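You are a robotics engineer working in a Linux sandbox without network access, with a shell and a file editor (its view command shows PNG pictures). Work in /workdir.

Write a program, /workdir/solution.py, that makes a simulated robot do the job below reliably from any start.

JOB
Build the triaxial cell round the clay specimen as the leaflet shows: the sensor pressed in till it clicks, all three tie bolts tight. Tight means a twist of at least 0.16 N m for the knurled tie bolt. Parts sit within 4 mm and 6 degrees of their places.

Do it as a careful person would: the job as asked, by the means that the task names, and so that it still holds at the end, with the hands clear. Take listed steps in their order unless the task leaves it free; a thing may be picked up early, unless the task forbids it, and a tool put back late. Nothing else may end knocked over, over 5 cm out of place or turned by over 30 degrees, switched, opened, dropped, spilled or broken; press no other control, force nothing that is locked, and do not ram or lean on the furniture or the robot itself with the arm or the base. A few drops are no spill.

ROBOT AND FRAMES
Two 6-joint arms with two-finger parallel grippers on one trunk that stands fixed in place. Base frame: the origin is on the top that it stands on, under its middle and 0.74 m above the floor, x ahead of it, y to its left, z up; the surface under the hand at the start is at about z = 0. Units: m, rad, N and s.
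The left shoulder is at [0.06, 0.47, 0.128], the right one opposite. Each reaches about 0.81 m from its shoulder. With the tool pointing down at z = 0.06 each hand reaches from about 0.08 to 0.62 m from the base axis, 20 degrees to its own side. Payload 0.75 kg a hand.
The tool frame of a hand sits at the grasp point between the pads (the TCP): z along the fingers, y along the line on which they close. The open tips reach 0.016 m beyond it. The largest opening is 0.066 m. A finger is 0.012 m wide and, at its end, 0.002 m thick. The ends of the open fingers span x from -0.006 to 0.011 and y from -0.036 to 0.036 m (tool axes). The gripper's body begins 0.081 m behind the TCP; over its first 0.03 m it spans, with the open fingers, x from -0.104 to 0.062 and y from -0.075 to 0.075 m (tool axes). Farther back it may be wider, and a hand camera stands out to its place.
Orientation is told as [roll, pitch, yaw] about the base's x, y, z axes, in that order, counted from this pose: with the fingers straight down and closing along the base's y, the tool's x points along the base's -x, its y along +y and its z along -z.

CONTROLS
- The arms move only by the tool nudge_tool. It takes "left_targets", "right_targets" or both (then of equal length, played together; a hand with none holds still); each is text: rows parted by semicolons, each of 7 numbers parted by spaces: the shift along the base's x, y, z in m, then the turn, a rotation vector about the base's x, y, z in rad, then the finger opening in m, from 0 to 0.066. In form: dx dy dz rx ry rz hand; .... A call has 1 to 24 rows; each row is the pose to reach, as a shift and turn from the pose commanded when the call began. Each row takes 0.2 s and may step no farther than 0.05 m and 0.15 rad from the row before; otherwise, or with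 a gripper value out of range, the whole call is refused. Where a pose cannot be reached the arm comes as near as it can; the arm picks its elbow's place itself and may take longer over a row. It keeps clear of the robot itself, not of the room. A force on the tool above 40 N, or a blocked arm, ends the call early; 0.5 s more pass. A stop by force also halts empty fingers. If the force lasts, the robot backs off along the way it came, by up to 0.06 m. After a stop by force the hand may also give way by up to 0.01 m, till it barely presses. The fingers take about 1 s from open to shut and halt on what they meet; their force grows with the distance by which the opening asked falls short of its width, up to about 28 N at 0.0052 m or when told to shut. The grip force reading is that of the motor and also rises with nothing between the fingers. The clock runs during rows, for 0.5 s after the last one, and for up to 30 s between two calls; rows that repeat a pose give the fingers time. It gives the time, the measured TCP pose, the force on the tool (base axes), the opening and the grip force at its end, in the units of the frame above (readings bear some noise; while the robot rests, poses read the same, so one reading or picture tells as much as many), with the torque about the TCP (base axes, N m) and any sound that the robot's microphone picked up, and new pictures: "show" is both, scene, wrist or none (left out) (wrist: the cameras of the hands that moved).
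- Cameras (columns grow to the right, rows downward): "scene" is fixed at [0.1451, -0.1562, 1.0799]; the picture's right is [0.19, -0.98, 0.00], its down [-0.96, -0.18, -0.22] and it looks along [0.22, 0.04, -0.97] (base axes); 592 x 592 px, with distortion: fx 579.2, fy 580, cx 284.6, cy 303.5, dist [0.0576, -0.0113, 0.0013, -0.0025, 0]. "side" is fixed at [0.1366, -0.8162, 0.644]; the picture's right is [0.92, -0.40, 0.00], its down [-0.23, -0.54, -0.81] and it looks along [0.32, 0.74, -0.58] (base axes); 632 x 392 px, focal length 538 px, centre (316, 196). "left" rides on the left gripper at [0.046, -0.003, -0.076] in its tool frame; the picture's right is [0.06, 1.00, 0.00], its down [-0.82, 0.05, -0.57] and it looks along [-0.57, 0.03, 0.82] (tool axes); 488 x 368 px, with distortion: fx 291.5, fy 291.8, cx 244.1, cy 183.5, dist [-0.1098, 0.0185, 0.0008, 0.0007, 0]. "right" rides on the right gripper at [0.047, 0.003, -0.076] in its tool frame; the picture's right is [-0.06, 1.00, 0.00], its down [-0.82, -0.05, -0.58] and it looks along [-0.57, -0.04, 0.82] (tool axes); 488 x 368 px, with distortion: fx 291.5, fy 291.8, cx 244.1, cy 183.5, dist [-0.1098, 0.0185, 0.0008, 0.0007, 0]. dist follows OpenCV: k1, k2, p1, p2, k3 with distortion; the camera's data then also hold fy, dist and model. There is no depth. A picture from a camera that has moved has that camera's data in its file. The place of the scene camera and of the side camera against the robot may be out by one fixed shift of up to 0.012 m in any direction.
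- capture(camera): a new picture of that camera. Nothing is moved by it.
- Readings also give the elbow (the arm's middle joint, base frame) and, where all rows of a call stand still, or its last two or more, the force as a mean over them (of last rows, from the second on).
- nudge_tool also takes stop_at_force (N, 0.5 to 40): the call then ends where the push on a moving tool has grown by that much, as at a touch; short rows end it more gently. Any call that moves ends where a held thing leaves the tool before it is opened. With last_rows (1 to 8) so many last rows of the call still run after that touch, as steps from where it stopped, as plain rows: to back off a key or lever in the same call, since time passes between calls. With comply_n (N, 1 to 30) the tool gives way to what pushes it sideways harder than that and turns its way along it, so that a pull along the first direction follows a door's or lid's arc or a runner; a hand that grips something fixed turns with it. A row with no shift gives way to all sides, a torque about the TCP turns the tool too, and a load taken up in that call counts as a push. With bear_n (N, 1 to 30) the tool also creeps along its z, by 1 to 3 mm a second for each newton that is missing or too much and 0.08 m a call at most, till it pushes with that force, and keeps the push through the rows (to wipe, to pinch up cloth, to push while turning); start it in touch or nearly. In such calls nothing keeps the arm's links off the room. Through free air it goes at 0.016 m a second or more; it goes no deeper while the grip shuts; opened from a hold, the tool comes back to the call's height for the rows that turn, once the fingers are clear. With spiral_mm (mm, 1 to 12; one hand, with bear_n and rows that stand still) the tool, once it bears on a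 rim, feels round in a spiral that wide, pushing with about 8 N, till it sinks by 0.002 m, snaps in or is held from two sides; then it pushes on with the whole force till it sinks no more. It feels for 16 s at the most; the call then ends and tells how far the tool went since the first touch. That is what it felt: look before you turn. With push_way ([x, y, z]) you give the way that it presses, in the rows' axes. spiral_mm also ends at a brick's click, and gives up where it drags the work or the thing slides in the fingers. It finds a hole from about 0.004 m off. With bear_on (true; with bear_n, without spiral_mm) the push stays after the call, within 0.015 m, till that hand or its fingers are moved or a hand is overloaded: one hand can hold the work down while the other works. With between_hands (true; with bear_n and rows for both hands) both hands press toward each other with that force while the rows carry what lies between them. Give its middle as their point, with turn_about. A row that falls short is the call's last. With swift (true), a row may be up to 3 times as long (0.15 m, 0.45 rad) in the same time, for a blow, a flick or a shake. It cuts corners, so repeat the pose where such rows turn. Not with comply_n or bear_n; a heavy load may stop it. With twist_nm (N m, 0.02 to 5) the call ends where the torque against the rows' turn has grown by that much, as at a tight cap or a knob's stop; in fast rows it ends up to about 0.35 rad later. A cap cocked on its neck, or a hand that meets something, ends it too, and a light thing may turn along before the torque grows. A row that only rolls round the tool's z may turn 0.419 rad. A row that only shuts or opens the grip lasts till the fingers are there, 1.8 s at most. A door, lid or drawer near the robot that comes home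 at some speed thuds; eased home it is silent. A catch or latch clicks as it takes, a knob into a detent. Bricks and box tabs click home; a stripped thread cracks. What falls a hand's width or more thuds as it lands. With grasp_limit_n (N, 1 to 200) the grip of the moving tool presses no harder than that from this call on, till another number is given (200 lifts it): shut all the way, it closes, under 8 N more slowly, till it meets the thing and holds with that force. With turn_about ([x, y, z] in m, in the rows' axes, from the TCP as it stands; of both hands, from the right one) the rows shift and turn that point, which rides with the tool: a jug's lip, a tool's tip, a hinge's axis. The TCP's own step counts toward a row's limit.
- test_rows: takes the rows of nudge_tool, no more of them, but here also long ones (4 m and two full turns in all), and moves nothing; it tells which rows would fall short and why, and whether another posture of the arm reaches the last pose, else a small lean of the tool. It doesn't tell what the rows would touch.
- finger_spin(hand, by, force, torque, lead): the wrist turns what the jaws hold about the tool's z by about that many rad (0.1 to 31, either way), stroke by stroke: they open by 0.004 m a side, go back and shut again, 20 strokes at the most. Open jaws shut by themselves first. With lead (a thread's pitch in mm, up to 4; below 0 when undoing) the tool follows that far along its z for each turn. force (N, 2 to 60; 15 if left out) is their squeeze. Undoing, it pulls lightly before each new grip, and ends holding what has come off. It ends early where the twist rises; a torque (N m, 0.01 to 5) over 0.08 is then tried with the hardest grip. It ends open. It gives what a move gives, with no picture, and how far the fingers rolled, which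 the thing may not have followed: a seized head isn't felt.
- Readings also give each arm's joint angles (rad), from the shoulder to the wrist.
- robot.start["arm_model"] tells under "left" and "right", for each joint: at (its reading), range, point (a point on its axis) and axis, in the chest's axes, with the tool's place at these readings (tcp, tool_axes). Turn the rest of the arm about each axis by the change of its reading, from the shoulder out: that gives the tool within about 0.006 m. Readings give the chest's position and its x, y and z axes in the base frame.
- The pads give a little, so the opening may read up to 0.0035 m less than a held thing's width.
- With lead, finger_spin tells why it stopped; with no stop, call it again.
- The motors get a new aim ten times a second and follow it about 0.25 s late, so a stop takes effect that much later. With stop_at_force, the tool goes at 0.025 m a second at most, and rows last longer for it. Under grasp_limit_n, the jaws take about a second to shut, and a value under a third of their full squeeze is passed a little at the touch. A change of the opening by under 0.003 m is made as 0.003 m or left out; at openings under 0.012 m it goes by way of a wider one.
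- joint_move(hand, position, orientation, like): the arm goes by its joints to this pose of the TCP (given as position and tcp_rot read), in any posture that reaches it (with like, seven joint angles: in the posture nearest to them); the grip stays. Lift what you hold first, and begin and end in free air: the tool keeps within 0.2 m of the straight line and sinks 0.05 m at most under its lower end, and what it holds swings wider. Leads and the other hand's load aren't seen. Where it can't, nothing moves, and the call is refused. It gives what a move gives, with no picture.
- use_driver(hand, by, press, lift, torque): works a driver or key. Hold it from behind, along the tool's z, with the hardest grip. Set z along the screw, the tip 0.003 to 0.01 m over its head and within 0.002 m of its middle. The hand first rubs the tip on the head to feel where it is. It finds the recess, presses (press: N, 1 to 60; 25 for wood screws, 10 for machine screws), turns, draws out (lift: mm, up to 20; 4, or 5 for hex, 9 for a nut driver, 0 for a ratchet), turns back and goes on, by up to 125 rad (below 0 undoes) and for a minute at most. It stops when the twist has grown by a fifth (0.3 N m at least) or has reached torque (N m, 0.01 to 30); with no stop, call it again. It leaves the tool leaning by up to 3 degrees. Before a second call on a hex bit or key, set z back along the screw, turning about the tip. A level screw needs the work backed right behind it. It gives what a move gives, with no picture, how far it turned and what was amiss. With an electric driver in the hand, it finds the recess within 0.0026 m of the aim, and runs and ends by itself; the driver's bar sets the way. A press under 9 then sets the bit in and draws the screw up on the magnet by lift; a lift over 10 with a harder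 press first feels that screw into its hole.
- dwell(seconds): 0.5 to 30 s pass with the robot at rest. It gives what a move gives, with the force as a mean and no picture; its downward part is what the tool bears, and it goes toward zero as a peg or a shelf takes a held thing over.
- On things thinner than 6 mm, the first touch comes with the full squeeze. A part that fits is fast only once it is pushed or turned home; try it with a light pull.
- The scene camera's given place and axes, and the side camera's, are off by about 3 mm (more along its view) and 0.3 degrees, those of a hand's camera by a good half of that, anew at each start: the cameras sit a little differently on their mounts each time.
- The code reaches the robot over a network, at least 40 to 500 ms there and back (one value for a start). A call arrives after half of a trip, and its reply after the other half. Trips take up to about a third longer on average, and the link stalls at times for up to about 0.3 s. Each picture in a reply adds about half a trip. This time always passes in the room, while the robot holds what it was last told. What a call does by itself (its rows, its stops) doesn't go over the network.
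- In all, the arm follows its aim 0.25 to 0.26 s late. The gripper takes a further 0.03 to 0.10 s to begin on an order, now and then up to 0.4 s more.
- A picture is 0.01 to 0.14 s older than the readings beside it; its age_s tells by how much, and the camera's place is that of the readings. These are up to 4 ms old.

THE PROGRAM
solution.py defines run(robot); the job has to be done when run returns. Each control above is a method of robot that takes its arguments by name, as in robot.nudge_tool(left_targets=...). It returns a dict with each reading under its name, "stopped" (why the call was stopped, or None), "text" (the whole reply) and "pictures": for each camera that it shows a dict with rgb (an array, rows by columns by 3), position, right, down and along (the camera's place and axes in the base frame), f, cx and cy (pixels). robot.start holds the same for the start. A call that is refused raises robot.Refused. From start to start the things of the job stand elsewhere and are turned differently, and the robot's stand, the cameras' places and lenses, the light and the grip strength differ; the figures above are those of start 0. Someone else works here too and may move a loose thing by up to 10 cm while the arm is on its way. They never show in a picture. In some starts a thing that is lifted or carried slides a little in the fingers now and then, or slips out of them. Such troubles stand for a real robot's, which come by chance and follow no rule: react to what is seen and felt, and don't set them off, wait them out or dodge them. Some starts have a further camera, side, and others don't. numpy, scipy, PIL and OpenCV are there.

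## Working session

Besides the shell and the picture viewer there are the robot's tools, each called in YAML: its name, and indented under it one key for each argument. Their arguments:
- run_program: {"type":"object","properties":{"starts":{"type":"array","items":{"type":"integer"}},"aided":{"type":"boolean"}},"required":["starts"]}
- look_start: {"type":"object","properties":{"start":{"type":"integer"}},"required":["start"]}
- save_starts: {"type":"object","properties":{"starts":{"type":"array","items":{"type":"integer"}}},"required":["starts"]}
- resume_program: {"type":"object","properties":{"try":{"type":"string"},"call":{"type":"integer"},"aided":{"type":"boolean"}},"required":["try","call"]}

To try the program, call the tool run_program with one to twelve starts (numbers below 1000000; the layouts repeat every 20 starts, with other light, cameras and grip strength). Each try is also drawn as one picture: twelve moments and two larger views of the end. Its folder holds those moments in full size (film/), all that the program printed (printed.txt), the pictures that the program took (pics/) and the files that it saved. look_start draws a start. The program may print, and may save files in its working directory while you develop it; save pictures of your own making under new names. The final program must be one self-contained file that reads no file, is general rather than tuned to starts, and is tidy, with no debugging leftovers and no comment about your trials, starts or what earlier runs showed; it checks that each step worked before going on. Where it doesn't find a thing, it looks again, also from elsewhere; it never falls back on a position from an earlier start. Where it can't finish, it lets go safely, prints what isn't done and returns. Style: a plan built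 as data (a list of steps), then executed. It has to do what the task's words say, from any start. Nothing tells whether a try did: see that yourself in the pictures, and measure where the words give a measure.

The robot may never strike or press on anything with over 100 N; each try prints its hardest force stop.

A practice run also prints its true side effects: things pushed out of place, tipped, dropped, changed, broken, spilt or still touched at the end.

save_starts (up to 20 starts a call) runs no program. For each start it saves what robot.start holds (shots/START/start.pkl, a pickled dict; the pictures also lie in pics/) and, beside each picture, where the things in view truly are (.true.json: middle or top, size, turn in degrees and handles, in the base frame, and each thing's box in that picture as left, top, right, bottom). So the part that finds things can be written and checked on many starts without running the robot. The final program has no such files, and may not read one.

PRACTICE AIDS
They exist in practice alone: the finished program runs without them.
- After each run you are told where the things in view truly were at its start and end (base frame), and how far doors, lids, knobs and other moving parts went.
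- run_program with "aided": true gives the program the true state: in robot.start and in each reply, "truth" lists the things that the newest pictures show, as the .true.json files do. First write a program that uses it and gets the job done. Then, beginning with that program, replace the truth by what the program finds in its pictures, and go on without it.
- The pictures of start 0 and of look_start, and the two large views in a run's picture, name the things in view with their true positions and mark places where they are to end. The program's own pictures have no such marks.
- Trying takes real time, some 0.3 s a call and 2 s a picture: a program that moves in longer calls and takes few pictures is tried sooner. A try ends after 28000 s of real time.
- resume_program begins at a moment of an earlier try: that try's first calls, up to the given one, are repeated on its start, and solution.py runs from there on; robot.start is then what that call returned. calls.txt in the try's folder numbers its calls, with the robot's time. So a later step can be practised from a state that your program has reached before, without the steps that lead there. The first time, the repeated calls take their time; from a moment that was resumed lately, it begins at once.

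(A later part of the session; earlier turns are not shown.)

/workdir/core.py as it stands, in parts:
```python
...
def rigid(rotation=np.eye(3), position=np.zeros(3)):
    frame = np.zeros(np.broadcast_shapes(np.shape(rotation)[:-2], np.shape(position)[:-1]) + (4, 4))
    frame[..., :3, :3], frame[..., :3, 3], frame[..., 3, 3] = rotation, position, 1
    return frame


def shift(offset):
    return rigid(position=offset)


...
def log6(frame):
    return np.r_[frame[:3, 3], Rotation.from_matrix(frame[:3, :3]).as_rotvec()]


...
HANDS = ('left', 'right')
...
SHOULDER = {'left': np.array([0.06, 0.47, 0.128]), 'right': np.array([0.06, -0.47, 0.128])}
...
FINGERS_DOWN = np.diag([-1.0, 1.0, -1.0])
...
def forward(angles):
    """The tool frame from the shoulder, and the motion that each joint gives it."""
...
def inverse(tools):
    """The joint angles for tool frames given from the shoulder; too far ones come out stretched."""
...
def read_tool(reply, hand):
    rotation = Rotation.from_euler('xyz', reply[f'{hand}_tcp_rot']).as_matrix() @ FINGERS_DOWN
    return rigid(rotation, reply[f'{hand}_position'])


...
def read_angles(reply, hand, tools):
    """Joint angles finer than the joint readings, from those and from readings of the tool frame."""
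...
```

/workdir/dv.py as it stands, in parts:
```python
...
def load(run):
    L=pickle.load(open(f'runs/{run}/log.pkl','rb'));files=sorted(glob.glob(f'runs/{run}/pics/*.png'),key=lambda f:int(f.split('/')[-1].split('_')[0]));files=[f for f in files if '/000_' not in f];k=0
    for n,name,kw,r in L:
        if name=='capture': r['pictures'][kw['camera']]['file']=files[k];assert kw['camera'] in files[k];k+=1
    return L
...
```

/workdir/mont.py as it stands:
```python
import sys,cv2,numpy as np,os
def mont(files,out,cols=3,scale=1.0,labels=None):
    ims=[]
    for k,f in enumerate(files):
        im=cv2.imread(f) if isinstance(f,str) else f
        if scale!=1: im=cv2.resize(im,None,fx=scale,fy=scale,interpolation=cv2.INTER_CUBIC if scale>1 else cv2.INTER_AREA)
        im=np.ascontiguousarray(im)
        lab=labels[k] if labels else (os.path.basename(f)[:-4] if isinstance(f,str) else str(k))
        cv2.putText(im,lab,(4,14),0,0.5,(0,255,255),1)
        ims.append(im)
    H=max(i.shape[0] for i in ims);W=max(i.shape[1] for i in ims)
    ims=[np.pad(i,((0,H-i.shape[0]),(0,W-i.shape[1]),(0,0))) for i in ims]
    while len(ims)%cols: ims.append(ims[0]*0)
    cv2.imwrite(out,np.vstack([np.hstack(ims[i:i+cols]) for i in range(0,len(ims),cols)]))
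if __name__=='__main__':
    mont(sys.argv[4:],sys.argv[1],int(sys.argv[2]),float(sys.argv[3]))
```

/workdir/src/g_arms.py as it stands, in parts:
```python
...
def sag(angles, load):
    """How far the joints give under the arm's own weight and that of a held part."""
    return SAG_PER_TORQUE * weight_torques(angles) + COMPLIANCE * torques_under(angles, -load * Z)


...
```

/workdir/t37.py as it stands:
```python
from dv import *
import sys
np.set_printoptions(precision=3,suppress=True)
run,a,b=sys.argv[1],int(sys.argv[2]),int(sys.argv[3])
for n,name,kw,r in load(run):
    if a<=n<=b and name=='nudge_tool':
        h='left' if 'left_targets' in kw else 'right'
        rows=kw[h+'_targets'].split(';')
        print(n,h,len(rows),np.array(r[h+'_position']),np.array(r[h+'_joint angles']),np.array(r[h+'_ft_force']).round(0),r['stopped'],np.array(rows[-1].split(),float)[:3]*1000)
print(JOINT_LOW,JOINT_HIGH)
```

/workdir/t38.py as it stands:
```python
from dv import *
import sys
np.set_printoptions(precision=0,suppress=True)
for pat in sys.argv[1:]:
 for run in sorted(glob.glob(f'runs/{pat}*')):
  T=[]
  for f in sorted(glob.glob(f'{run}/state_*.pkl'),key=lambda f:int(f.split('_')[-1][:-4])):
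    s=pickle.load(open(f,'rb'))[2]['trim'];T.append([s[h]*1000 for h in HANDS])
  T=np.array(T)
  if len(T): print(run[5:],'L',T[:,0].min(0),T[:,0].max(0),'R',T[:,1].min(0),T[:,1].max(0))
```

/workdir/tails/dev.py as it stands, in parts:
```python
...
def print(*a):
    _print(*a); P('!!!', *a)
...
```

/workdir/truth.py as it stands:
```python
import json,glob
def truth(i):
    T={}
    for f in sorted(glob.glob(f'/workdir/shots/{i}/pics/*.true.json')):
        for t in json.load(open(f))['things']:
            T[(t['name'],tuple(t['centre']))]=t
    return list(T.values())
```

```bash
cd /workdir && python3 - <<'E'
from dv import *
np.set_printoptions(precision=0,suppress=True)
run='runs/032_start532'
for f in sorted(glob.glob(f'{run}/state_*.pkl'),key=lambda f:int(f.split('_')[-1][:-4])):
    s=pickle.load(open(f,'rb'))[2]['trim'];print(f,s['right']*1000)
for n,name,kw,r in load('032_start532'):
    if name in('nudge_tool','joint_move'):
        t=r['text']
        extra=[l for l in t.split('\n') if any(k in l for k in('reach','short','stop','other','near','limit'))]
        if extra or name=='joint_move': print(n,name,list(kw)[:1],extra)
E
awk '$1+0>=332 && $1+0<=436 || !/^ *[0-9]/' runs/032_start532/dev.txt | sed -n '/start bolt 2 call/,/start bolt 3/p' | grep -v look | cut -c1-160 | head -120
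```

```text
runs/032_start532/state_49.pkl [-1. -0.  0.  0. -1.  0.]
runs/032_start532/state_88.pkl [ 0.  1. -1.  0. -2.  1.]
runs/032_start532/state_119.pkl [-0.  1. -1.  0. -1.  1.]
runs/032_start532/state_149.pkl [ 0.  1. -1.  0.  0.  0.]
runs/032_start532/state_182.pkl [-0.  1.  0.  0. -0. -0.]
runs/032_start532/state_212.pkl [-0.  1. -3.  1.  2.  1.]
runs/032_start532/state_254.pkl [ 0.  2. -3.  0.  2.  1.]
runs/032_start532/state_286.pkl [ 0.  2. -4. -0.  2.  1.]
runs/032_start532/state_332.pkl [-1. -2. -5.  1.  4.  0.]
runs/032_start532/state_436.pkl [-15.  -7. -20. -15.  21.  25.]
runs/032_start532/state_493.pkl [-21.   7. -25.   9.  25.   3.]
runs/032_start532/state_494.pkl [-21.   7. -25.   9.  25.   3.]
runs/032_start532/state_495.pkl [-21.   7. -25.   9.  25.   3.]
runs/032_start532/state_496.pkl [-21.   7. -25.   9.  25.   3.]
runs/032_start532/state_581.pkl [ 2. -1. -1. -4. -3.  4.]
1 joint_move ['hand'] []
4 joint_move ['hand'] []
512 nudge_tool ['right_targets'] ['stopped in row 8 (right hand): the held thing left the tool; the commanded pose is now the measured one']
513 joint_move ['hand'] []
STEP 8 start bolt 2 call 332 cpu 72 mem 347
!!! LAY bolt 2 [ 180. -270.    0.] heading 298
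TAKE bolt 2 right cost 2.0 o49 [-143.5  -37.1]
  335 move r 23 rows t=662 miss [-0.3  0.5  1.5] 
  337 move r 5 rows t=665 miss [-0.  -0.1  1.3] 
  339 move r 3 rows t=667 miss [ 0.  -0.6  0.5] tz -0.10 
  341 grip r 0 -> 27.099999999999998 24.0 
  342 move r 5 rows t=672 miss [ 0.4 -0.8 -0. ] tz -0.01 
     offset bolt 2 [ 108.  -330.5   26.1] lean 0.8 
     in hand vs plan [ 0.6 -0.3 -0.5 -0.7 -2.4 -2.1]
  345 move l 27 rows t=682 miss [ 0.  -0.2  1.5] 
  348 move r 36 rows t=697 miss [ 0.1 -0.5  1.1] 
     offset bolt 2 [-177.3 -155.8   35.7] lean 86.2 
  351 move r 2 rows t=700 miss [-0.1  0.6  0.2] 
     offset bolt 2 [-179.6 -154.5   23.4] lean 86.2 
  354 move r 1 rows t=703 miss [-0.2  0.6  0.7] 
     offset bolt 2 [-179.6 -154.6   19.5] lean 85.9 
  357 move r 10 rows t=707 miss [ 0.4  0.4 -0.4] tz -0.03 
  358 grip r 41 -> 41.2 0.0 
  359 move r 7 rows t=712 miss [ 0.3  0.3 -0.3] 
!!! find again bolt 2 359
  362 move r 25 rows t=721 miss [ 1.6  0.3 -0.6] 
     FOUND bolt 2 [ 132.2 -196.     3. ] lean 86
TAKE bolt 2 right cost 3.6 o49 [-99.3 -33.8]
  365 move r 14 rows t=728 miss [ 0.5 -0.3 -0.1] 
  367 move r 5 rows t=731 miss [0.5 0.  0.2] 
  369 move r 3 rows t=734 miss [ 1.3 -0.1 -0.6] tz -0.03 
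  371 move r 1 rows t=736 miss [ 1.1  0.2 -0. ] tz 0.01 
  372 grip r 0 -> 26.5 23.9 
  373 move r 5 rows t=740 miss [ 0.1  0.2 -0.5] tz -0.12 
     offset bolt 2 [-181.6 -155.8   22.8] lean 86.6 
     in hand vs plan [-0.9 -0.2 -0.3 -0.8  6.   1.9]
  376 move l 38 rows t=755 miss [ 0.5  0.6 -0.7] 
  378 move r 30 rows t=766 miss [1.  0.3 1.6] 
     offset bolt 2 [-12.8  22.3  25.1] lean 0.8 
  381 move r 2 rows t=769 miss [ 0.2 -1.  -0.2] 
     offset bolt 2 [-13.2  19.2  10.7] lean 0.4 
  384 move r 1 rows t=772 miss [0.7 1.4 1.3] 
  385 move r 1 rows t=774 miss [0.1 0.6 0.4] 
     offset bolt 2 [-8.3 15.3 11.2] lean 0.6 
  388 move r 2 rows t=777 miss [0.3 0.5 0.9] 
  389 move r 1 rows t=778 miss [-1.  -0.2  0.3] 
  390 move r 1 rows t=780 miss [-0.2 -0.   0.7] 
     offset bolt 2 [-4.4  6.9 11.9] lean 0.5 
  393 move r 2 rows t=783 miss [-0.3  1.4  0.4] 
  394 move r 1 rows t=784 miss [-0.2  0.2  0.1] 
     offset bolt 2 [ 2.2  2.4 10.8] lean 1.6 
  397 move r 1 rows t=787 miss [ 0.3  0.1 -0.5] 
     offset bolt 2 [ 1.1  1.5 10.5] lean 0.7 
  400 move r 1 rows t=790 miss [ 0.3 -0.1 -1.4] 
     offset bolt 2 [-0.1  0.1  9.6] lean 0.3 
     LOWER
  403 move r 3 rows t=793 miss [0.8 1.7 5.3] tz 0.22 
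     offset bolt 2 [0.8 1.9 4. ] lean 0.7 
  406 move r 2 rows t=796 miss [0.1 2.  8.7] tz -0.19 
     offset bolt 2 [1.8 1.7 4. ] lean 0.8 
  409 move r 3 rows t=800 miss [1.  0.2 0.1] tz -0.14 
  410 move r 1 rows t=801 miss [-0.5  0.1  0.4] tz -0.20 
  411 move r 1 rows t=803 miss [0.9 0.9 0.9] 
  412 move r 1 rows t=804 miss [0.3 0.6 0.7] 
  413 move r 1 rows t=806 miss [0.6 0.3 0.7] 
     offset bolt 2 [-3.9 -4.4 12.3] lean 1.8 
  416 move r 1 rows t=808 miss [ 0.2  0.  -1. ] 
     offset bolt 2 [-0.   0.2  9.5] lean 0.6 
  419 move r 3 rows t=812 miss [ 0.  -0.4  3. ] tz -0.24 
     offset bolt 2 [0.8 0.2 1.9] lean 1.1 
     circle -2.30 
  425 move r 82 rows t=833 miss [ 0.2 -1.   0.1] tz -0.15 
  426 move r 3 rows t=835 miss [-0.1  0.  -6.8] tz 0.11 
  427 move r 1 rows t=838 miss [-0.2 -0.1  0.2] tz 0.17 
  428 grip r 41 -> 41.4 0.0 
     circle 2.30 
  432 move r 82 rows t=859 miss [ -1.4   2.1 -13.4] 
  433 move r 7 rows t=862 miss [  0.6  -1.8 -12.6] 
     offset bolt 2 [-0.1  0.2  0.5] lean 0.2 
STEP 9 start bolt 3 call 436 cpu 95 mem 364
```

```bash
cd /workdir && python3 t37.py 032_start532 420 434; python3 - <<'E'
from dv import *
for n,name,kw,r in load('032_start532'):
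    if 427<=n<=433: print(n,r['text'][:330].replace('\n',' | '))
E
```

```text
422 right 24 [ 0.317 -0.057  0.198] [ 1.042 -0.035  0.     1.99  -0.253  0.269  0.309] [ 1. -4. -5.] None [  1.393   0.432 -11.274]
423 right 24 [ 0.314 -0.054  0.201] [ 1.321  0.161  0.     1.74  -1.028  0.995  1.564] [ -0. -12.  -3.] None [-2.114  1.878  3.154]
424 right 24 [ 0.31  -0.047  0.201] [ 1.363  0.552  0.     1.136 -0.92   1.705  1.789] [ -4. -19.  -6.] None [-1.739  5.116  1.632]
425 right 14 [ 0.31  -0.043  0.202] [ 1.33   0.784  0.     0.723 -0.908  2.019  1.799] [ 2. 12.  0.] None [-1.183  1.257  9.269]
426 right 7 [ 0.31  -0.043  0.202] [ 1.328  0.799  0.     0.691 -0.906  2.039  1.784] [ -7. -31. -22.] None [ 0.023 -1.108  6.998]
427 right 4 [ 0.31  -0.043  0.202] [ 1.33   0.787  0.     0.716 -0.908  2.025  1.798] [-2. -8.  1.] None [ 0.151  0.124 -6.854]
428 right 2 [ 0.31  -0.043  0.201] [ 1.33   0.787  0.     0.716 -0.899  2.025  1.798] [ -3. -14.  -2.] None [0. 0. 0.]
429 right 24 [ 0.311 -0.05   0.193] [ 1.367  0.361  0.     1.468 -0.963  1.37   1.695] [ 3. 18.  1.] None [ 1.679 -9.128  6.24 ]
430 right 24 [ 0.316 -0.055  0.191] [ 1.222  0.049  0.     1.913 -1.009  0.623  1.3  ] [ 4. 12. -0.] None [ 3.386 -4.597 -5.552]
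431 right 24 [ 0.312 -0.052  0.193] [ 0.883  0.007  0.     1.962  0.923  0.454 -1.147] [-9. -9. -2.] None [-0.744  8.212 -7.209]
432 right 14 [ 0.314 -0.052  0.197] [ 0.771  0.091  0.     1.855  1.065  0.775 -1.494] [2. 1. 0.] None [-0.399 -2.496  7.727]
433 right 11 [ 0.315 -0.11   0.225] [ 0.653 -0.065  0.     1.936  0.995  0.894 -1.489] [-1. -2. -1.] None [  0.75  -57.227  29.768]
[-3.02  -1.78   0.476 -3.02   0.15  -3.02 ] [3.02 1.19 3.07 3.02 2.17 3.02]
427 time_s: 837.5 | left_position: [0.3789, 0.0284, 0.0838] | left_tcp_rot: [0.024, -0.721, -2.398] | left_ft_force: [0.2, -0.7, -0.7] | left_wrist_torque: [-0.02, 0.03, 0.05] | left_opening: 0.0659 | left_gripper_force: 0.0 | left_joint angles: [0.702, 0.756, 0.0, 1.056, 0.724, 1.449, -1.826] | left_elbow: [0.2501, 0.309, 0.306] | right_position: [0
428 time_s: 838.9 | left_position: [0.3789, 0.0284, 0.0838] | left_tcp_rot: [0.024, -0.721, -2.398] | left_ft_force: [0.5, 0.0, -0.1] | left_mean force: [0.57, -0.53, -0.41] | left_wrist_torque: [-0.02, 0.05, 0.0] | left_opening: 0.0659 | left_gripper_force: 0.0 | left_joint angles: [0.702, 0.756, 0.0, 1.056, 0.724, 1.449, -1.826] | left_elbow: [0.25
429 time_s: 844.7 | left_position: [0.3788, 0.0284, 0.0837] | left_tcp_rot: [0.024, -0.721, -2.4] | left_ft_force: [3.8, -2.9, 0.5] | left_wrist_torque: [0.02, 0.14, -0.09] | left_opening: 0.0659 | left_gripper_force: 0.0 | left_joint angles: [0.702, 0.756, 0.0, 1.058, 0.724, 1.449, -1.827] | left_elbow: [0.2501, 0.309, 0.306] | right_position: [0.31
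430 time_s: 850.3 | left_position: [0.3788, 0.0285, 0.0834] | left_tcp_rot: [0.024, -0.721, -2.4] | left_ft_force: [1.8, -1.4, -0.2] | left_wrist_torque: [0.06, 0.09, -0.07] | left_opening: 0.0659 | left_gripper_force: 0.1 | left_joint angles: [0.702, 0.756, 0.0, 1.058, 0.724, 1.447, -1.827] | left_elbow: [0.2501, 0.309, 0.306] | right_position: [0.3
431 time_s: 855.8 | left_position: [0.3787, 0.0285, 0.0833] | left_tcp_rot: [0.024, -0.721, -2.398] | left_ft_force: [2.4, -0.7, 0.1] | left_wrist_torque: [0.06, 0.08, -0.03] | left_opening: 0.0659 | left_gripper_force: 0.0 | left_joint angles: [0.702, 0.756, 0.0, 1.059, 0.724, 1.447, -1.827] | left_elbow: [0.2501, 0.309, 0.306] | right_position: [0.
432 time_s: 859.4 | left_position: [0.3787, 0.0285, 0.0833] | left_tcp_rot: [0.024, -0.721, -2.398] | left_ft_force: [1.5, -0.7, 0.1] | left_wrist_torque: [0.03, 0.06, 0.03] | left_opening: 0.0659 | left_gripper_force: 0.0 | left_joint angles: [0.702, 0.756, 0.0, 1.059, 0.724, 1.447, -1.827] | left_elbow: [0.2501, 0.309, 0.306] | right_position: [0.3
433 time_s: 862.4 | left_position: [0.3787, 0.0285, 0.0833] | left_tcp_rot: [0.024, -0.721, -2.398] | left_ft_force: [0.4, -0.1, -0.4] | left_wrist_torque: [0.03, 0.09, -0.03] | left_opening: 0.0659 | left_gripper_force: 0.0 | left_joint angles: [0.702, 0.756, 0.0, 1.059, 0.724, 1.447, -1.827] | left_elbow: [0.2501, 0.309, 0.306] | right_position: [0
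```

```bash
cd /workdir; python3 - <<'E'
from dv import *
for n,name,kw,r in load('032_start532'):
    if 425<=n<=433: print(n,[l for l in r['text'].split('\n') if not l.startswith(('left_','right_','chest','time_s'))], {k:v for k,v in kw.items() if 'targets' not in k})
E
```

```text
425 ["right joints allow a turn about the tool's z of: [1.222, -4.712]"] {}
426 ["right joints allow a turn about the tool's z of: [1.222, -4.712]"] {}
427 ["right joints allow a turn about the tool's z of: [1.222, -4.712]"] {}
428 ["right joints allow a turn about the tool's z of: [1.222, -4.712]"] {}
429 ["right joints allow a turn about the tool's z of: [1.222, -4.712]"] {}
430 ["right joints allow a turn about the tool's z of: [1.745, -4.363]"] {}
431 ["right joints allow a turn about the tool's z of: [4.189, -1.92]"] {}
432 ["right joints allow a turn about the tool's z of: [4.538, -1.571]"] {}
433 ["right joints allow a turn about the tool's z of: [4.538, -1.571]"] {}
```

```bash
cd /workdir && cat > t39.py <<'E'
from dv import *
import sys
np.set_printoptions(precision=1,suppress=True)
def track(run):
    cmd={};out=[]
    for n,name,kw,r in load(run):
        if name=='joint_move':
            cmd[kw['hand']]=rigid(Rotation.from_euler('xyz',kw['orientation']).as_matrix()@FINGERS_DOWN.T,np.array(kw['position']))
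        if name=='nudge_tool':
            h='left' if 'left_targets' in kw else 'right'
            row=np.array(kw[h+'_targets'].split(';')[-1].split(),float)
            c=cmd[h];cmd[h]=rigid(Rotation.from_rotvec(row[3:6]).as_matrix()@c[:3,:3],c[:3,3]+row[:3])
            m=read_tool(r,h);q=read_angles(r,h,[m]);qc=inverse(inv(shift(SHOULDER[h]))@cmd[h])
            out.append((n,h,len(kw[h+'_targets'].split(';')),(m-cmd[h])[:3,3]*1000,log6(rigid((m@inv(cmd[h]))[:3,:3]))[3:]*1000,(q-qc-sag(q,0))*1000,q,r['stopped']))
    return out
if __name__=='__main__':
  for o in track(sys.argv[1]):
    if int(sys.argv[2])<=o[0]<=int(sys.argv[3]): print(*o[:6],np.round(o[6]*100)/100*100)
E
python3 t39.py 032_start532 400 460
```

```text
400 right 4 [ -0.4   0.1 -16. ] [-27.   22.4  -1.7] [ 2.3  3.9  5.3 -0.8 -4.2  3.9] [  77.    9.  176.   93.   87. -128.]
403 right 7 [-0.   1.9 -9.4] [-12.5  17.7   0.4] [ 1.6  0.5 -4.8  8.9 -0.3 -0.4] [  76.   10.  177.   96.   86. -133.]
406 right 6 [-0.6  2.  -6.3] [-3.9 13.9  1.2] [ 2.4 -5.6 -3.9 14.6 -1.8 -4.4] [  76.   10.  178.   99.   85. -136.]
409 right 7 [  0.6   0.5 -14.7] [-22.5  16.4   0.5] [ 1.3  3.6  3.8  3.4 -5.6 -4.6] [  76.    9.  177.   98.   86. -134.]
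410 right 4 [ -1.2   0.4 -14.5] [-25.5  19.1   4.8] [ 2.4  2.9  2.  -0.6  1.7 -0.4] [  76.    9.  177.   98.   86. -134.]
411 right 4 [  0.6   1.  -13.9] [-20.8  15.    2.5] [ 2.3  4.1  1.   3.  -5.  -4.7] [  76.    9.  177.   98.   87. -134.]
412 right 4 [ -0.    1.1 -13.5] [-19.8  13.9   5.3] [  1.8   3.9   2.1   6.8  -3.4 -10.7] [  76.    9.  177.   99.   87. -135.]
413 right 4 [  0.3   1.2 -13.4] [-17.6  13.7   2.1] [ 1.8  2.8  2.8  7.9 -5.8 -9.6] [  76.    9.  177.   98.   87. -134.]
416 right 4 [ -0.2   0.7 -14.9] [-22.2  17.2   6.1] [ 1.7  6.   1.6  3.9 -0.8 -7.2] [  76.    8.  181.  103.   84. -141.]
419 right 7 [ -0.6   0.2 -11. ] [-15.5   5.7   4.9] [  2.4  -3.    4.3   6.5  -6.7 -13.8] [  76.    8.  183.  105.   82. -145.]
422 right 24 [-0.2 -2.1 -8.9] [-9.9  7.8 -4. ] [ -1.   -9.7   9.2 -16.  -13.6  18.6] [104.  -4. 199. -25.  27.  31.]
423 right 24 [-0.5 -1.9 -9.5] [-20.3   7.4   3.4] [ -1.1 -11.9   8.7  -2.9  -4.6  -2.4] [ 132.   16.  174. -103.   99.  156.]
424 right 24 [ -2.7   0.1 -10.3] [-25.   12.5  13.6] [  4.8 -19.9  18.7  -1.2  -8.8  -4.4] [136.  55. 114. -92. 171. 179.]
425 right 14 [ -1.6   2.8 -19.1] [-39.3  22.5   2.4] [ 1.4  7.3 -1.4  4.5  4.  -3.8] [133.  78.  72. -91. 202. 180.]
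426 right 7 [ -1.5   4.2 -25.9] [-42.   35.5   1.3] [-0.6 15.5  1.1 19.9  0.9  1.4] [133.  80.  69. -91. 204. 178.]
427 right 4 [ -1.7   3.8 -19.1] [-36.8  28.1   8.6] [ 2.   7.3 -4.9  9.   1.9 -8.8] [133.  79.  72. -91. 202. 180.]
428 right 2 [ -2.4   3.8 -20.2] [-35.5  35.    5.9] [ 1.2  7.4 -4.8 17.2  2.9 -8. ] [133.  79.  72. -90. 203. 180.]
429 right 24 [ -2.9   6.  -34.2] [-63.   29.3  -3.5] [ 5.  46.5 -7.3 10.9  5.3  2.5] [137.  36. 147. -96. 137. 170.]
430 right 24 [ -0.8   6.1 -30.5] [-62.3   2.2  -1.1] [ 15.8  48.5  -0.6 -49.5  10.8  39.6] [ 122.    5.  191. -101.   62.  130.]
431 right 24 [ -3.9   0.6 -21.4] [-30.2 -19.7  -1.4] [ 21.7   0.3  34.5  12.9 -58.2 -38.9] [  88.    1.  196.   92.   45. -115.]
432 right 14 [ -1.8   3.  -25.8] [-22.7 -18.6   5.2] [ 17.   10.6  32.9  26.  -51.3 -65.2] [  77.    9.  185.  107.   78. -149.]
433 right 11 [ -1.8   2.1 -27.1] [-30.4  -7.9   4.8] [ 17.4   8.8  42.6  11.  -50.9 -50.8] [  65.   -7.  194.  100.   89. -149.]
438 right 24 [  0.4   4.2 -28.5] [-18.4  49.5  36. ] [ 21.8  12.7  55.9 -15.1 -39.6 -15.5] [  5. -12. 164.  -1. 153.   1.]
439 right 2 [ -1.    2.7 -20.1] [-18.7  27.4  22. ] [ 17.7  -4.2  48.1 -17.2 -37.8  -6.8] [  5. -12. 164.  -0. 153.   2.]
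441 right 9 [ -1.1   2.6 -21.9] [-20.8  29.2  22.5] [ 18.2   8.   38.9 -19.2 -38.8  -3.2] [  5.  -8. 176.   0. 137.   2.]
443 right 6 [ -1.2   2.2 -20.9] [-20.6  26.2  23.1] [ 18.5   4.2  39.9 -20.  -39.2  -4.3] [  5.  -8. 176.   1. 138.   1.]
444 right 4 [ -0.8   2.8 -20.6] [-21.4  24.9  23.2] [ 19.8   4.1  39.7 -19.7 -40.6  -3.4] [  5.  -8. 176.   2. 138.   1.]
445 right 4 [ -1.    2.8 -20.5] [-20.7  25.   24.1] [ 18.5   3.8  39.1 -18.7 -39.   -6.1] [  5.  -8. 176.   2. 138.   0.]
446 right 6 [ -1.5   3.  -20.9] [-20.   28.2  26. ] [ 18.8   8.1  35.4 -18.6 -36.7  -6.1] [  5.  -6. 181.   2. 131.   0.]
448 right 4 [ -1.5   3.1 -20.2] [-21.3  26.3  25.8] [ 19.1   5.8  36.5 -19.3 -38.3  -5.9] [  5.  -7. 181.   2. 131.   0.]
449 right 4 [ -1.2   3.1 -19.9] [-21.2  24.4  25.8] [ 19.1   5.9  34.8 -19.3 -38.1  -5.9] [  5.  -7. 181.   2. 131.   0.]
450 right 4 [ -1.2   3.1 -19.6] [-21.2  24.4  25.8] [ 19.1   5.7  34.5 -19.2 -37.8  -5.8] [  5.  -7. 181.   2. 131.   0.]
451 right 2 [ -1.2   3.1 -19.6] [-21.2  24.4  25.8] [ 19.1   5.7  34.5 -19.2 -37.8  -5.8] [  5.  -7. 181.   2. 131.   0.]
452 right 10 [ -1.9   2.6 -23.8] [-19.9  34.7  20.1] [ 17.5   1.3  51.5 -17.6 -39.6  -4.7] [  5.  -9. 168.   2. 146.   1.]
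454 left 24 [  1.8  -0.6 -23. ] [35.9 22.6 -2.2] [ 3.6 17.5  0.9 -3.9 -6.6  8. ] [-102.   20.  156.    3.   85.    8.]
455 left 16 [ -0.6   2.6 -14. ] [22.9  6.4  2.9] [ -1.1   0.8   5.4  18.8 -10.4 -20.2] [-124.   23.  189.   37.   36.  -50.]
456 right 24 [ -1.9  -1.3 -20.9] [-26.   -6.4  12.5] [ 12.1 -17.4  59.5 -20.8 -52.6  -6.5] [ 83.   9. 149.   9. 149. -69.]
457 right 5 [ -0.1   3.8 -24.7] [-29.6  -0.2  21.4] [ 15.7   4.7  43.6 -17.9 -50.4 -12.8] [ 87.  10. 147.   9. 149. -74.]
460 right 6 [ -0.7   2.8 -24.7] [-31.6  -1.2  25. ] [ 15.6   5.   43.3 -18.2 -49.5 -14.7] [ 87.  10. 151.   9. 146. -74.]
```

```bash
cd /workdir && python3 t38.py 026 027 028 029 030 | awk '{ if ($0 ~ /(1[5-9]|2[0-9])\./) print }'; python3 - <<'E'
from dv import *
np.set_printoptions(precision=1,suppress=True)
for n,name,kw,r in load('032_start532'):
    if 400<=n<=445 and name=='nudge_tool': print(n,np.array(r['left_position'])*1000,r['left_ft_force'],r['time_s'],r['chest position'])
L=load('032_start532')
for n,name,kw,r in L:
    if n==429:
        R=np.array([x.split() for x in kw['right_targets'].split(';')],float);print(R[:,:6]*1000)
E
```

```text
026_start302 L [-2. -6. -7. -3. -4. -8.] [0. 4. 5. 4. 5. 5.] R [ -2.  -3. -22.  -3.  -4.  -8.] [ 4. 11.  4.  5. 15.  4.]
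026_start305 L [ -1.  -2. -19. -10.  -0.  -2.] [ 2.  9. -0.  2. 12.  7.] R [ -3.  -3. -13.  -2.  -3.  -1.] [ 2.  6.  8.  1. 10.  7.]
026_start314 L [-4. -3. -3. -4. -6. -3.] [3. 3. 5. 3. 4. 8.] R [ -4.  -5. -17.  -6.  -7.  -6.] [ 7.  5.  5.  4. 14.  6.]
028_start416 L [ -5.  -4. -22.  -1.  -3.  -8.] [-0.  5.  4. 11. 15.  2.] R [-1. -3. -5. -1. -6. -1.] [1. 3. 4. 3. 3. 5.]
030_start425 L [ -2.  -5. -25. -10.  -2.  -7.] [ 4. 20. -1.  8. 25.  8.] R [-3. -2. -5. -9. -3. -4.] [1. 3. 4. 3. 2. 6.]
400 [378.8  28.4  82.4] [2.1, -1.0, -1.0] 789.8 [-0.0002, -0.0001, 0.1279]
403 [378.8  28.4  82.5] [1.1, -1.2, -1.0] 793.0 [-0.0002, -0.0001, 0.1279]
406 [378.8  28.4  82.7] [1.8, 0.1, -0.8] 796.1 [-0.0002, -0.0001, 0.1279]
409 [378.8  28.4  82.8] [0.9, -2.1, -1.2] 799.5 [-0.0002, -0.0001, 0.1279]
410 [379.   28.4  83.2] [0.5, -1.6, 0.2] 801.0 [-0.0002, -0.0001, 0.1279]
411 [379.   28.4  83.2] [1.2, -1.1, -0.8] 802.6 [-0.0002, -0.0001, 0.1279]
412 [379.   28.4  83.3] [0.9, -1.9, -0.4] 804.2 [-0.0002, -0.0001, 0.1279]
413 [379.1  28.4  83.3] [0.9, -1.1, -0.3] 805.8 [-0.0002, -0.0001, 0.1279]
416 [379.1  28.4  83.4] [1.1, -1.9, -0.9] 808.5 [-0.0002, -0.0001, 0.1279]
419 [379.1  28.4  83.5] [2.0, -0.9, -0.8] 811.8 [-0.0002, -0.0001, 0.1279]
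422 [379.1  28.4  83.7] [0.5, -1.3, -0.9] 818.5 [-0.0002, -0.0001, 0.1279]
423 [378.9  28.4  83.6] [-0.1, -0.7, 0.0] 824.1 [-0.0002, -0.0001, 0.1279]
424 [378.9  28.4  83.7] [1.0, 0.3, -0.5] 829.7 [-0.0002, -0.0001, 0.1279]
425 [378.9  28.4  83.7] [0.5, -0.5, -0.4] 833.2 [-0.0002, -0.0001, 0.1279]
426 [378.9  28.4  83.8] [-0.5, -1.3, -0.6] 835.4 [-0.0002, -0.0001, 0.1279]
427 [378.9  28.4  83.8] [0.2, -0.7, -0.7] 837.5 [-0.0002, -0.0001, 0.1279]
428 [378.9  28.4  83.8] [0.5, 0.0, -0.1] 838.9 [-0.0002, -0.0001, 0.1279]
429 [378.8  28.4  83.7] [3.8, -2.9, 0.5] 844.7 [-0.0002, -0.0001, 0.1279]
430 [378.8  28.5  83.4] [1.8, -1.4, -0.2] 850.3 [-0.0002, -0.0001, 0.1279]
431 [378.7  28.5  83.3] [2.4, -0.7, 0.1] 855.8 [-0.0002, -0.0001, 0.1279]
432 [378.7  28.5  83.3] [1.5, -0.7, 0.1] 859.4 [-0.0002, -0.0001, 0.1279]
433 [378.7  28.5  83.3] [0.4, -0.1, -0.4] 862.4 [-0.0002, -0.0001, 0.1279]
438 [378.8  28.5  83.4] [0.2, 0.7, 0.1] 873.4 [-0.0002, -0.0001, 0.1279]
439 [378.8  28.5  83.4] [-0.2, 0.1, 0.1] 874.5 [-0.0002, -0.0001, 0.1279]
441 [378.8  28.5  83.4] [0.1, 0.0, 0.3] 877.6 [-0.0002, -0.0001, 0.1279]
443 [378.8  28.5  83.4] [0.9, -0.8, 0.8] 880.1 [-0.0002, -0.0001, 0.1279]
444 [378.8  28.5  83.4] [0.6, -1.2, -0.9] 881.6 [-0.0002, -0.0001, 0.1279]
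445 [378.8  28.5  83.4] [0.7, 0.1, -0.3] 883.2 [-0.0002, -0.0001, 0.1279]
[[ -1.9  -1.4   6.   12.    6.4   2. ]
 [ -1.4  -1.4  11.6  13.1   2.4  20.7]
 [ -2.   -1.4  10.7  17.4   3.8  34.2]
 [ -2.   -1.7  10.5  16.8   2.9  60. ]
 [ -2.   -2.1  10.2  16.1   1.8  88.7]
 [ -1.9  -2.5  10.2  13.8   0.6 118.5]
 [ -1.4  -2.9  10.5   9.7  -2.4 149.2]
 [ -1.4  -3.3  10.3   9.   -3.3 178. ]
 [ -1.4  -3.6  10.    8.4  -4.3 206.8]
 [ -1.3  -3.9   9.8   7.7  -5.2 235.7]
 [ -1.3  -4.2   9.5   7.1  -6.1 264.5]
 [ -1.2  -4.5   9.2   6.4  -7.  293.3]
 [ -1.2  -4.9   9.    5.8  -7.8 322.2]
 [ -1.1  -5.2   8.7   5.1  -8.7 351. ]
 [ -1.1  -5.5   8.5   4.5  -9.5 379.9]
 [ -1.   -5.8   8.2   3.9 -10.3 408.7]
 [ -0.9  -6.1   8.    3.3 -11.1 437.6]
 [ -0.8  -6.3   7.7   2.7 -11.9 466.5]
 [ -0.4  -6.8   7.5   2.1 -12.6 494.6]
 [  0.2  -7.4   7.2   1.5 -13.4 522.2]
 [  0.9  -8.1   7.    0.8 -14.1 549.7]
 [  1.4  -8.6   6.7   0.2 -14.8 577.6]
 [  1.6  -8.9   6.5  -0.4 -15.5 606.5]
 [  1.7  -9.1   6.2  -0.9 -16.2 635.3]]
```

```bash
cd /workdir && cat > t40.py <<'E'
from t39 import *
for run in sys.argv[1:]:
    T=track(run);L={n:(name,kw,r) for n,name,kw,r in load(run)}
    for h in HANDS:
        S=[o for o in T if o[1]==h]
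        e=np.array([o[5] for o in S]);
        # z offset implied by joint residual
        dz=[]
        for o in S:
            q=o[6];dz.append((forward(q)[0]-forward(q-o[5]/1000)[0])[2,3]*1000)
        dz=np.array(dz);best=[]
        for k in range(8,len(S)-8):
            best.append((np.median(dz[k:k+12])-np.median(dz[max(k-12,0):k]),k))
        for d,k in best:
            if d<-4 and d==min(b[0] for b in best if abs(b[1]-k)<15):
                print(run,h,'jump %.1f at'%d,S[k][0],[(S[j][0],round(dz[j]),S[j][2],'%.0f'%(L[S[j][0]][2][h+'_opening']*1000)) for j in range(k-6,min(k+5,len(S)))])
E
python3 t40.py 026_start302 026_start305 026_start314 028_start416 030_start425 032_start532
```

```text
026_start302 left jump -8.7 at 300 [(288, 2, 12, '41'), (290, -1, 17, '66'), (293, -1, 20, '50'), (295, -1, 9, '50'), (297, 0, 7, '50'), (299, 0, 4, '50'), (300, 0, 2, '28'), (301, -7, 10, '28'), (304, -8, 24, '28'), (309, -8, 6, '28'), (310, -7, 4, '28')]
026_start302 left jump -8.7 at 301 [(290, -1, 17, '66'), (293, -1, 20, '50'), (295, -1, 9, '50'), (297, 0, 7, '50'), (299, 0, 4, '50'), (300, 0, 2, '28'), (301, -7, 10, '28'), (304, -8, 24, '28'), (309, -8, 6, '28'), (310, -7, 4, '28'), (311, -15, 4, '28')]
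026_start302 left jump -8.7 at 304 [(293, -1, 20, '50'), (295, -1, 9, '50'), (297, 0, 7, '50'), (299, 0, 4, '50'), (300, 0, 2, '28'), (301, -7, 10, '28'), (304, -8, 24, '28'), (309, -8, 6, '28'), (310, -7, 4, '28'), (311, -15, 4, '28'), (314, -14, 6, '28')]
026_start305 left jump -7.6 at 320 [(311, -1, 7, '50'), (313, 0, 4, '50'), (314, 0, 4, '50'), (315, 0, 4, '50'), (316, 0, 2, '27'), (317, -4, 10, '27'), (320, 1, 24, '27'), (321, -5, 7, '26'), (324, -13, 6, '26'), (325, -11, 6, '26'), (328, -13, 4, '26')]
026_start305 left jump -7.6 at 321 [(313, 0, 4, '50'), (314, 0, 4, '50'), (315, 0, 4, '50'), (316, 0, 2, '27'), (317, -4, 10, '27'), (320, 1, 24, '27'), (321, -5, 7, '26'), (324, -13, 6, '26'), (325, -11, 6, '26'), (328, -13, 4, '26'), (329, -17, 4, '26')]
026_start305 left jump -7.6 at 324 [(314, 0, 4, '50'), (315, 0, 4, '50'), (316, 0, 2, '27'), (317, -4, 10, '27'), (320, 1, 24, '27'), (321, -5, 7, '26'), (324, -13, 6, '26'), (325, -11, 6, '26'), (328, -13, 4, '26'), (329, -17, 4, '26'), (330, -12, 4, '26')]
026_start305 right jump -4.6 at 790 [(784, 1, 2, '27'), (785, 9, 24, '27'), (786, 10, 24, '27'), (787, 1, 2, '27'), (788, 1, 2, '41'), (789, 7, 24, '41'), (790, -1, 16, '41'), (793, -1, 2, '26'), (794, 6, 24, '26'), (795, 7, 24, '26'), (796, -2, 2, '26')]
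026_start305 right jump -4.5 at 863 [(857, 1, 2, '27'), (858, 10, 24, '27'), (859, 11, 24, '27'), (860, 2, 2, '27'), (861, 2, 2, '41'), (862, 7, 24, '41'), (863, -1, 16, '41'), (866, -3, 2, '27'), (867, 4, 24, '27'), (868, 5, 24, '27'), (869, -4, 2, '27')]
028_start416 left jump -5.2 at 228 [(205, 0, 6, '34'), (208, 0, 2, '50'), (209, 0, 11, '50'), (214, -1, 24, '66'), (215, 1, 8, '66'), (227, 9, 24, '66'), (228, 0, 9, '66'), (234, -3, 24, '66'), (237, -6, 24, '66'), (238, -5, 5, '66'), (249, 3, 24, '66')]
030_start425 left jump -7.9 at 364 [(355, -3, 4, '50'), (356, -2, 7, '50'), (358, -2, 4, '50'), (359, -2, 2, '27'), (360, -7, 9, '27'), (363, -1, 24, '26'), (364, -10, 7, '26'), (367, -14, 6, '26'), (370, -13, 6, '26'), (373, -11, 8, '26'), (376, -12, 6, '26')]
030_start425 left jump -7.9 at 367 [(356, -2, 7, '50'), (358, -2, 4, '50'), (359, -2, 2, '27'), (360, -7, 9, '27'), (363, -1, 24, '26'), (364, -10, 7, '26'), (367, -14, 6, '26'), (370, -13, 6, '26'), (373, -11, 8, '26'), (376, -12, 6, '26'), (377, -12, 6, '26')]
032_start532 left jump -9.1 at 268 [(258, 1, 9, '50'), (260, 0, 4, '50'), (261, 0, 7, '50'), (263, 1, 2, '27'), (264, -7, 9, '27'), (267, 2, 24, '27'), (268, -8, 5, '27'), (271, -11, 6, '27'), (274, -13, 4, '27'), (275, -12, 4, '27'), (276, -10, 4, '27')]
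032_start532 right jump -13.2 at 425 [(413, -1, 4, '26'), (416, -3, 4, '26'), (419, 1, 7, '26'), (422, 3, 24, '26'), (423, 3, 24, '26'), (424, 4, 24, '26'), (425, -4, 14, '26'), (426, -10, 7, '26'), (427, -4, 4, '26'), (428, -5, 2, '41'), (429, -21, 24, '41')]
```

```bash
cd /workdir && cat t36.py; python3 t36.py 031 032 2>&1 | cut -c1-260 | head -40; grep -n "Grip(" src/b_shapes.py | cut -c1-200
```

```text
import re,glob,sys,numpy as np
for f in sorted(x for p in sys.argv[1:] for x in glob.glob(f'runs/{p}_*/dev.txt')):
    step='survey';out=[];L=open(f).read().split('\n')
    for i,l in enumerate(L):
        if l.startswith('STEP'): step=' '.join(l.split('call')[0].split()[2:])
        m=re.match(r'\s+(\d+) move (\w) (\d+) rows t=\d+ miss \[(.*?)\](.*)',l)
        if m:
            v=np.array(m[4].split(),float)
            nxt=L[i+1]
            if 'tz' not in m[5] and np.linalg.norm(v)>6.5: out.append(f'{m[1]} {step} {m[2]}{m[3]} {v}')
            if 'tz' in m[5] and 'grip' in ' '.join(L[i+1:i+3]) and ' 0 ->' in ' '.join(L[i+1:i+3]) and np.linalg.norm(v)>3: out.append(f'{m[1]} {step} REACH {v}')
    print(f[5:17],out)
031_start500 ['205 stack cap l39 [0.2 0.7 7.5]', '284 fit head l2 [ 0.3 -0.3 -8.4]', '289 fit head l1 [ 0.1  1.8 -7.7]', '293 fit head l2 [-1.3  0.2 -7.9]', '314 fit head l8 [-0.7  0.9 12.2]', '328 start bolt 1 l12 [ 2.1 -0.2  7.7]']
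031_start501 ['56 press in sensor REACH [-0.2  0.2  3.3]']
031_start502 []
031_start503 []
031_start505 []
031_start506 []
031_start508 []
031_start509 ['407 start bolt 3 l8 [18.6 13.5 -1.2]', '440 tighten bolt 1 l15 [13.5 11.3  0.4]', '631 tighten bolt 2 l4 [12.4  9.4  0.4]', '815 tighten bolt 3 l6 [ 7.6  6.6 -4.8]', '947 fit ram l14 [ 9.9  1.6 -5.9]', '968 fit ram l23 [23.6 10.7 -1. ]']
031_start513 []
031_start514 []
031_start517 []
031_start519 []
032_start520 ['136 stack clay REACH [ 2.8 -0.2  2.2]', '142 stack clay l39 [ 1.6 -0.3  6.6]', '241 stack cap l39 [-0.  -0.4  7.8]', '347 fit head l31 [ 1.7 -0.   8.7]', '350 fit head l3 [ 2.4  0.9 -8.4]', '355 fit head l2 [ 0.5  0.9 -7.5]', '356 fit head l2 [ 
032_start522 []
032_start523 []
032_start524 []
032_start529 ['130 stack clay l30 [ 1.  -0.1  7.1]']
032_start532 ['432 start bolt 2 r82 [ -1.4   2.1 -13.4]', '433 start bolt 2 r7 [  0.6  -1.8 -12.6]', '439 start bolt 3 r15 [-3.  -5.5 -4.6]', '441 start bolt 3 r5 [ 0.3 -3.8 -6.9]', '449 start bolt 3 REACH [ 0.2 -0.1 -3.2]', '450 start bolt 3 REACH [ 0.2 -0.1 
032_start535 []
032_start539 []
56:    grip=Grip(6 * MM, -18 * MM, 23 * MM, HARDEST, 0.5, np.array([(16, 23), (-4, 23), (-14.5, 24), (-26.5, 10)]) * MM))
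60:    grip=Grip(4 * MM, 0, 35 * MM, HARDEST, 0.2))
64:    grip=Grip(52 * MM, 0, 35 * MM, 4, 1.0))
68:    grip=Grip(10 * MM, 0, 35 * MM, HARDEST, 0.2))
72:    grip=Grip(112 * MM, 0, 60 * MM, HARDEST, 0.8))
79:    grip=Grip(27 * MM, 19 * MM, 28 * MM, HARDEST, 3.0), symmetry=3)
84:    grip=Grip(167 * MM, 155 * MM, 27 * MM, 26, 0.8))
89:    grip=Grip(68 * MM, 55 * MM, 20 * MM, HARDEST, 0.4))
```

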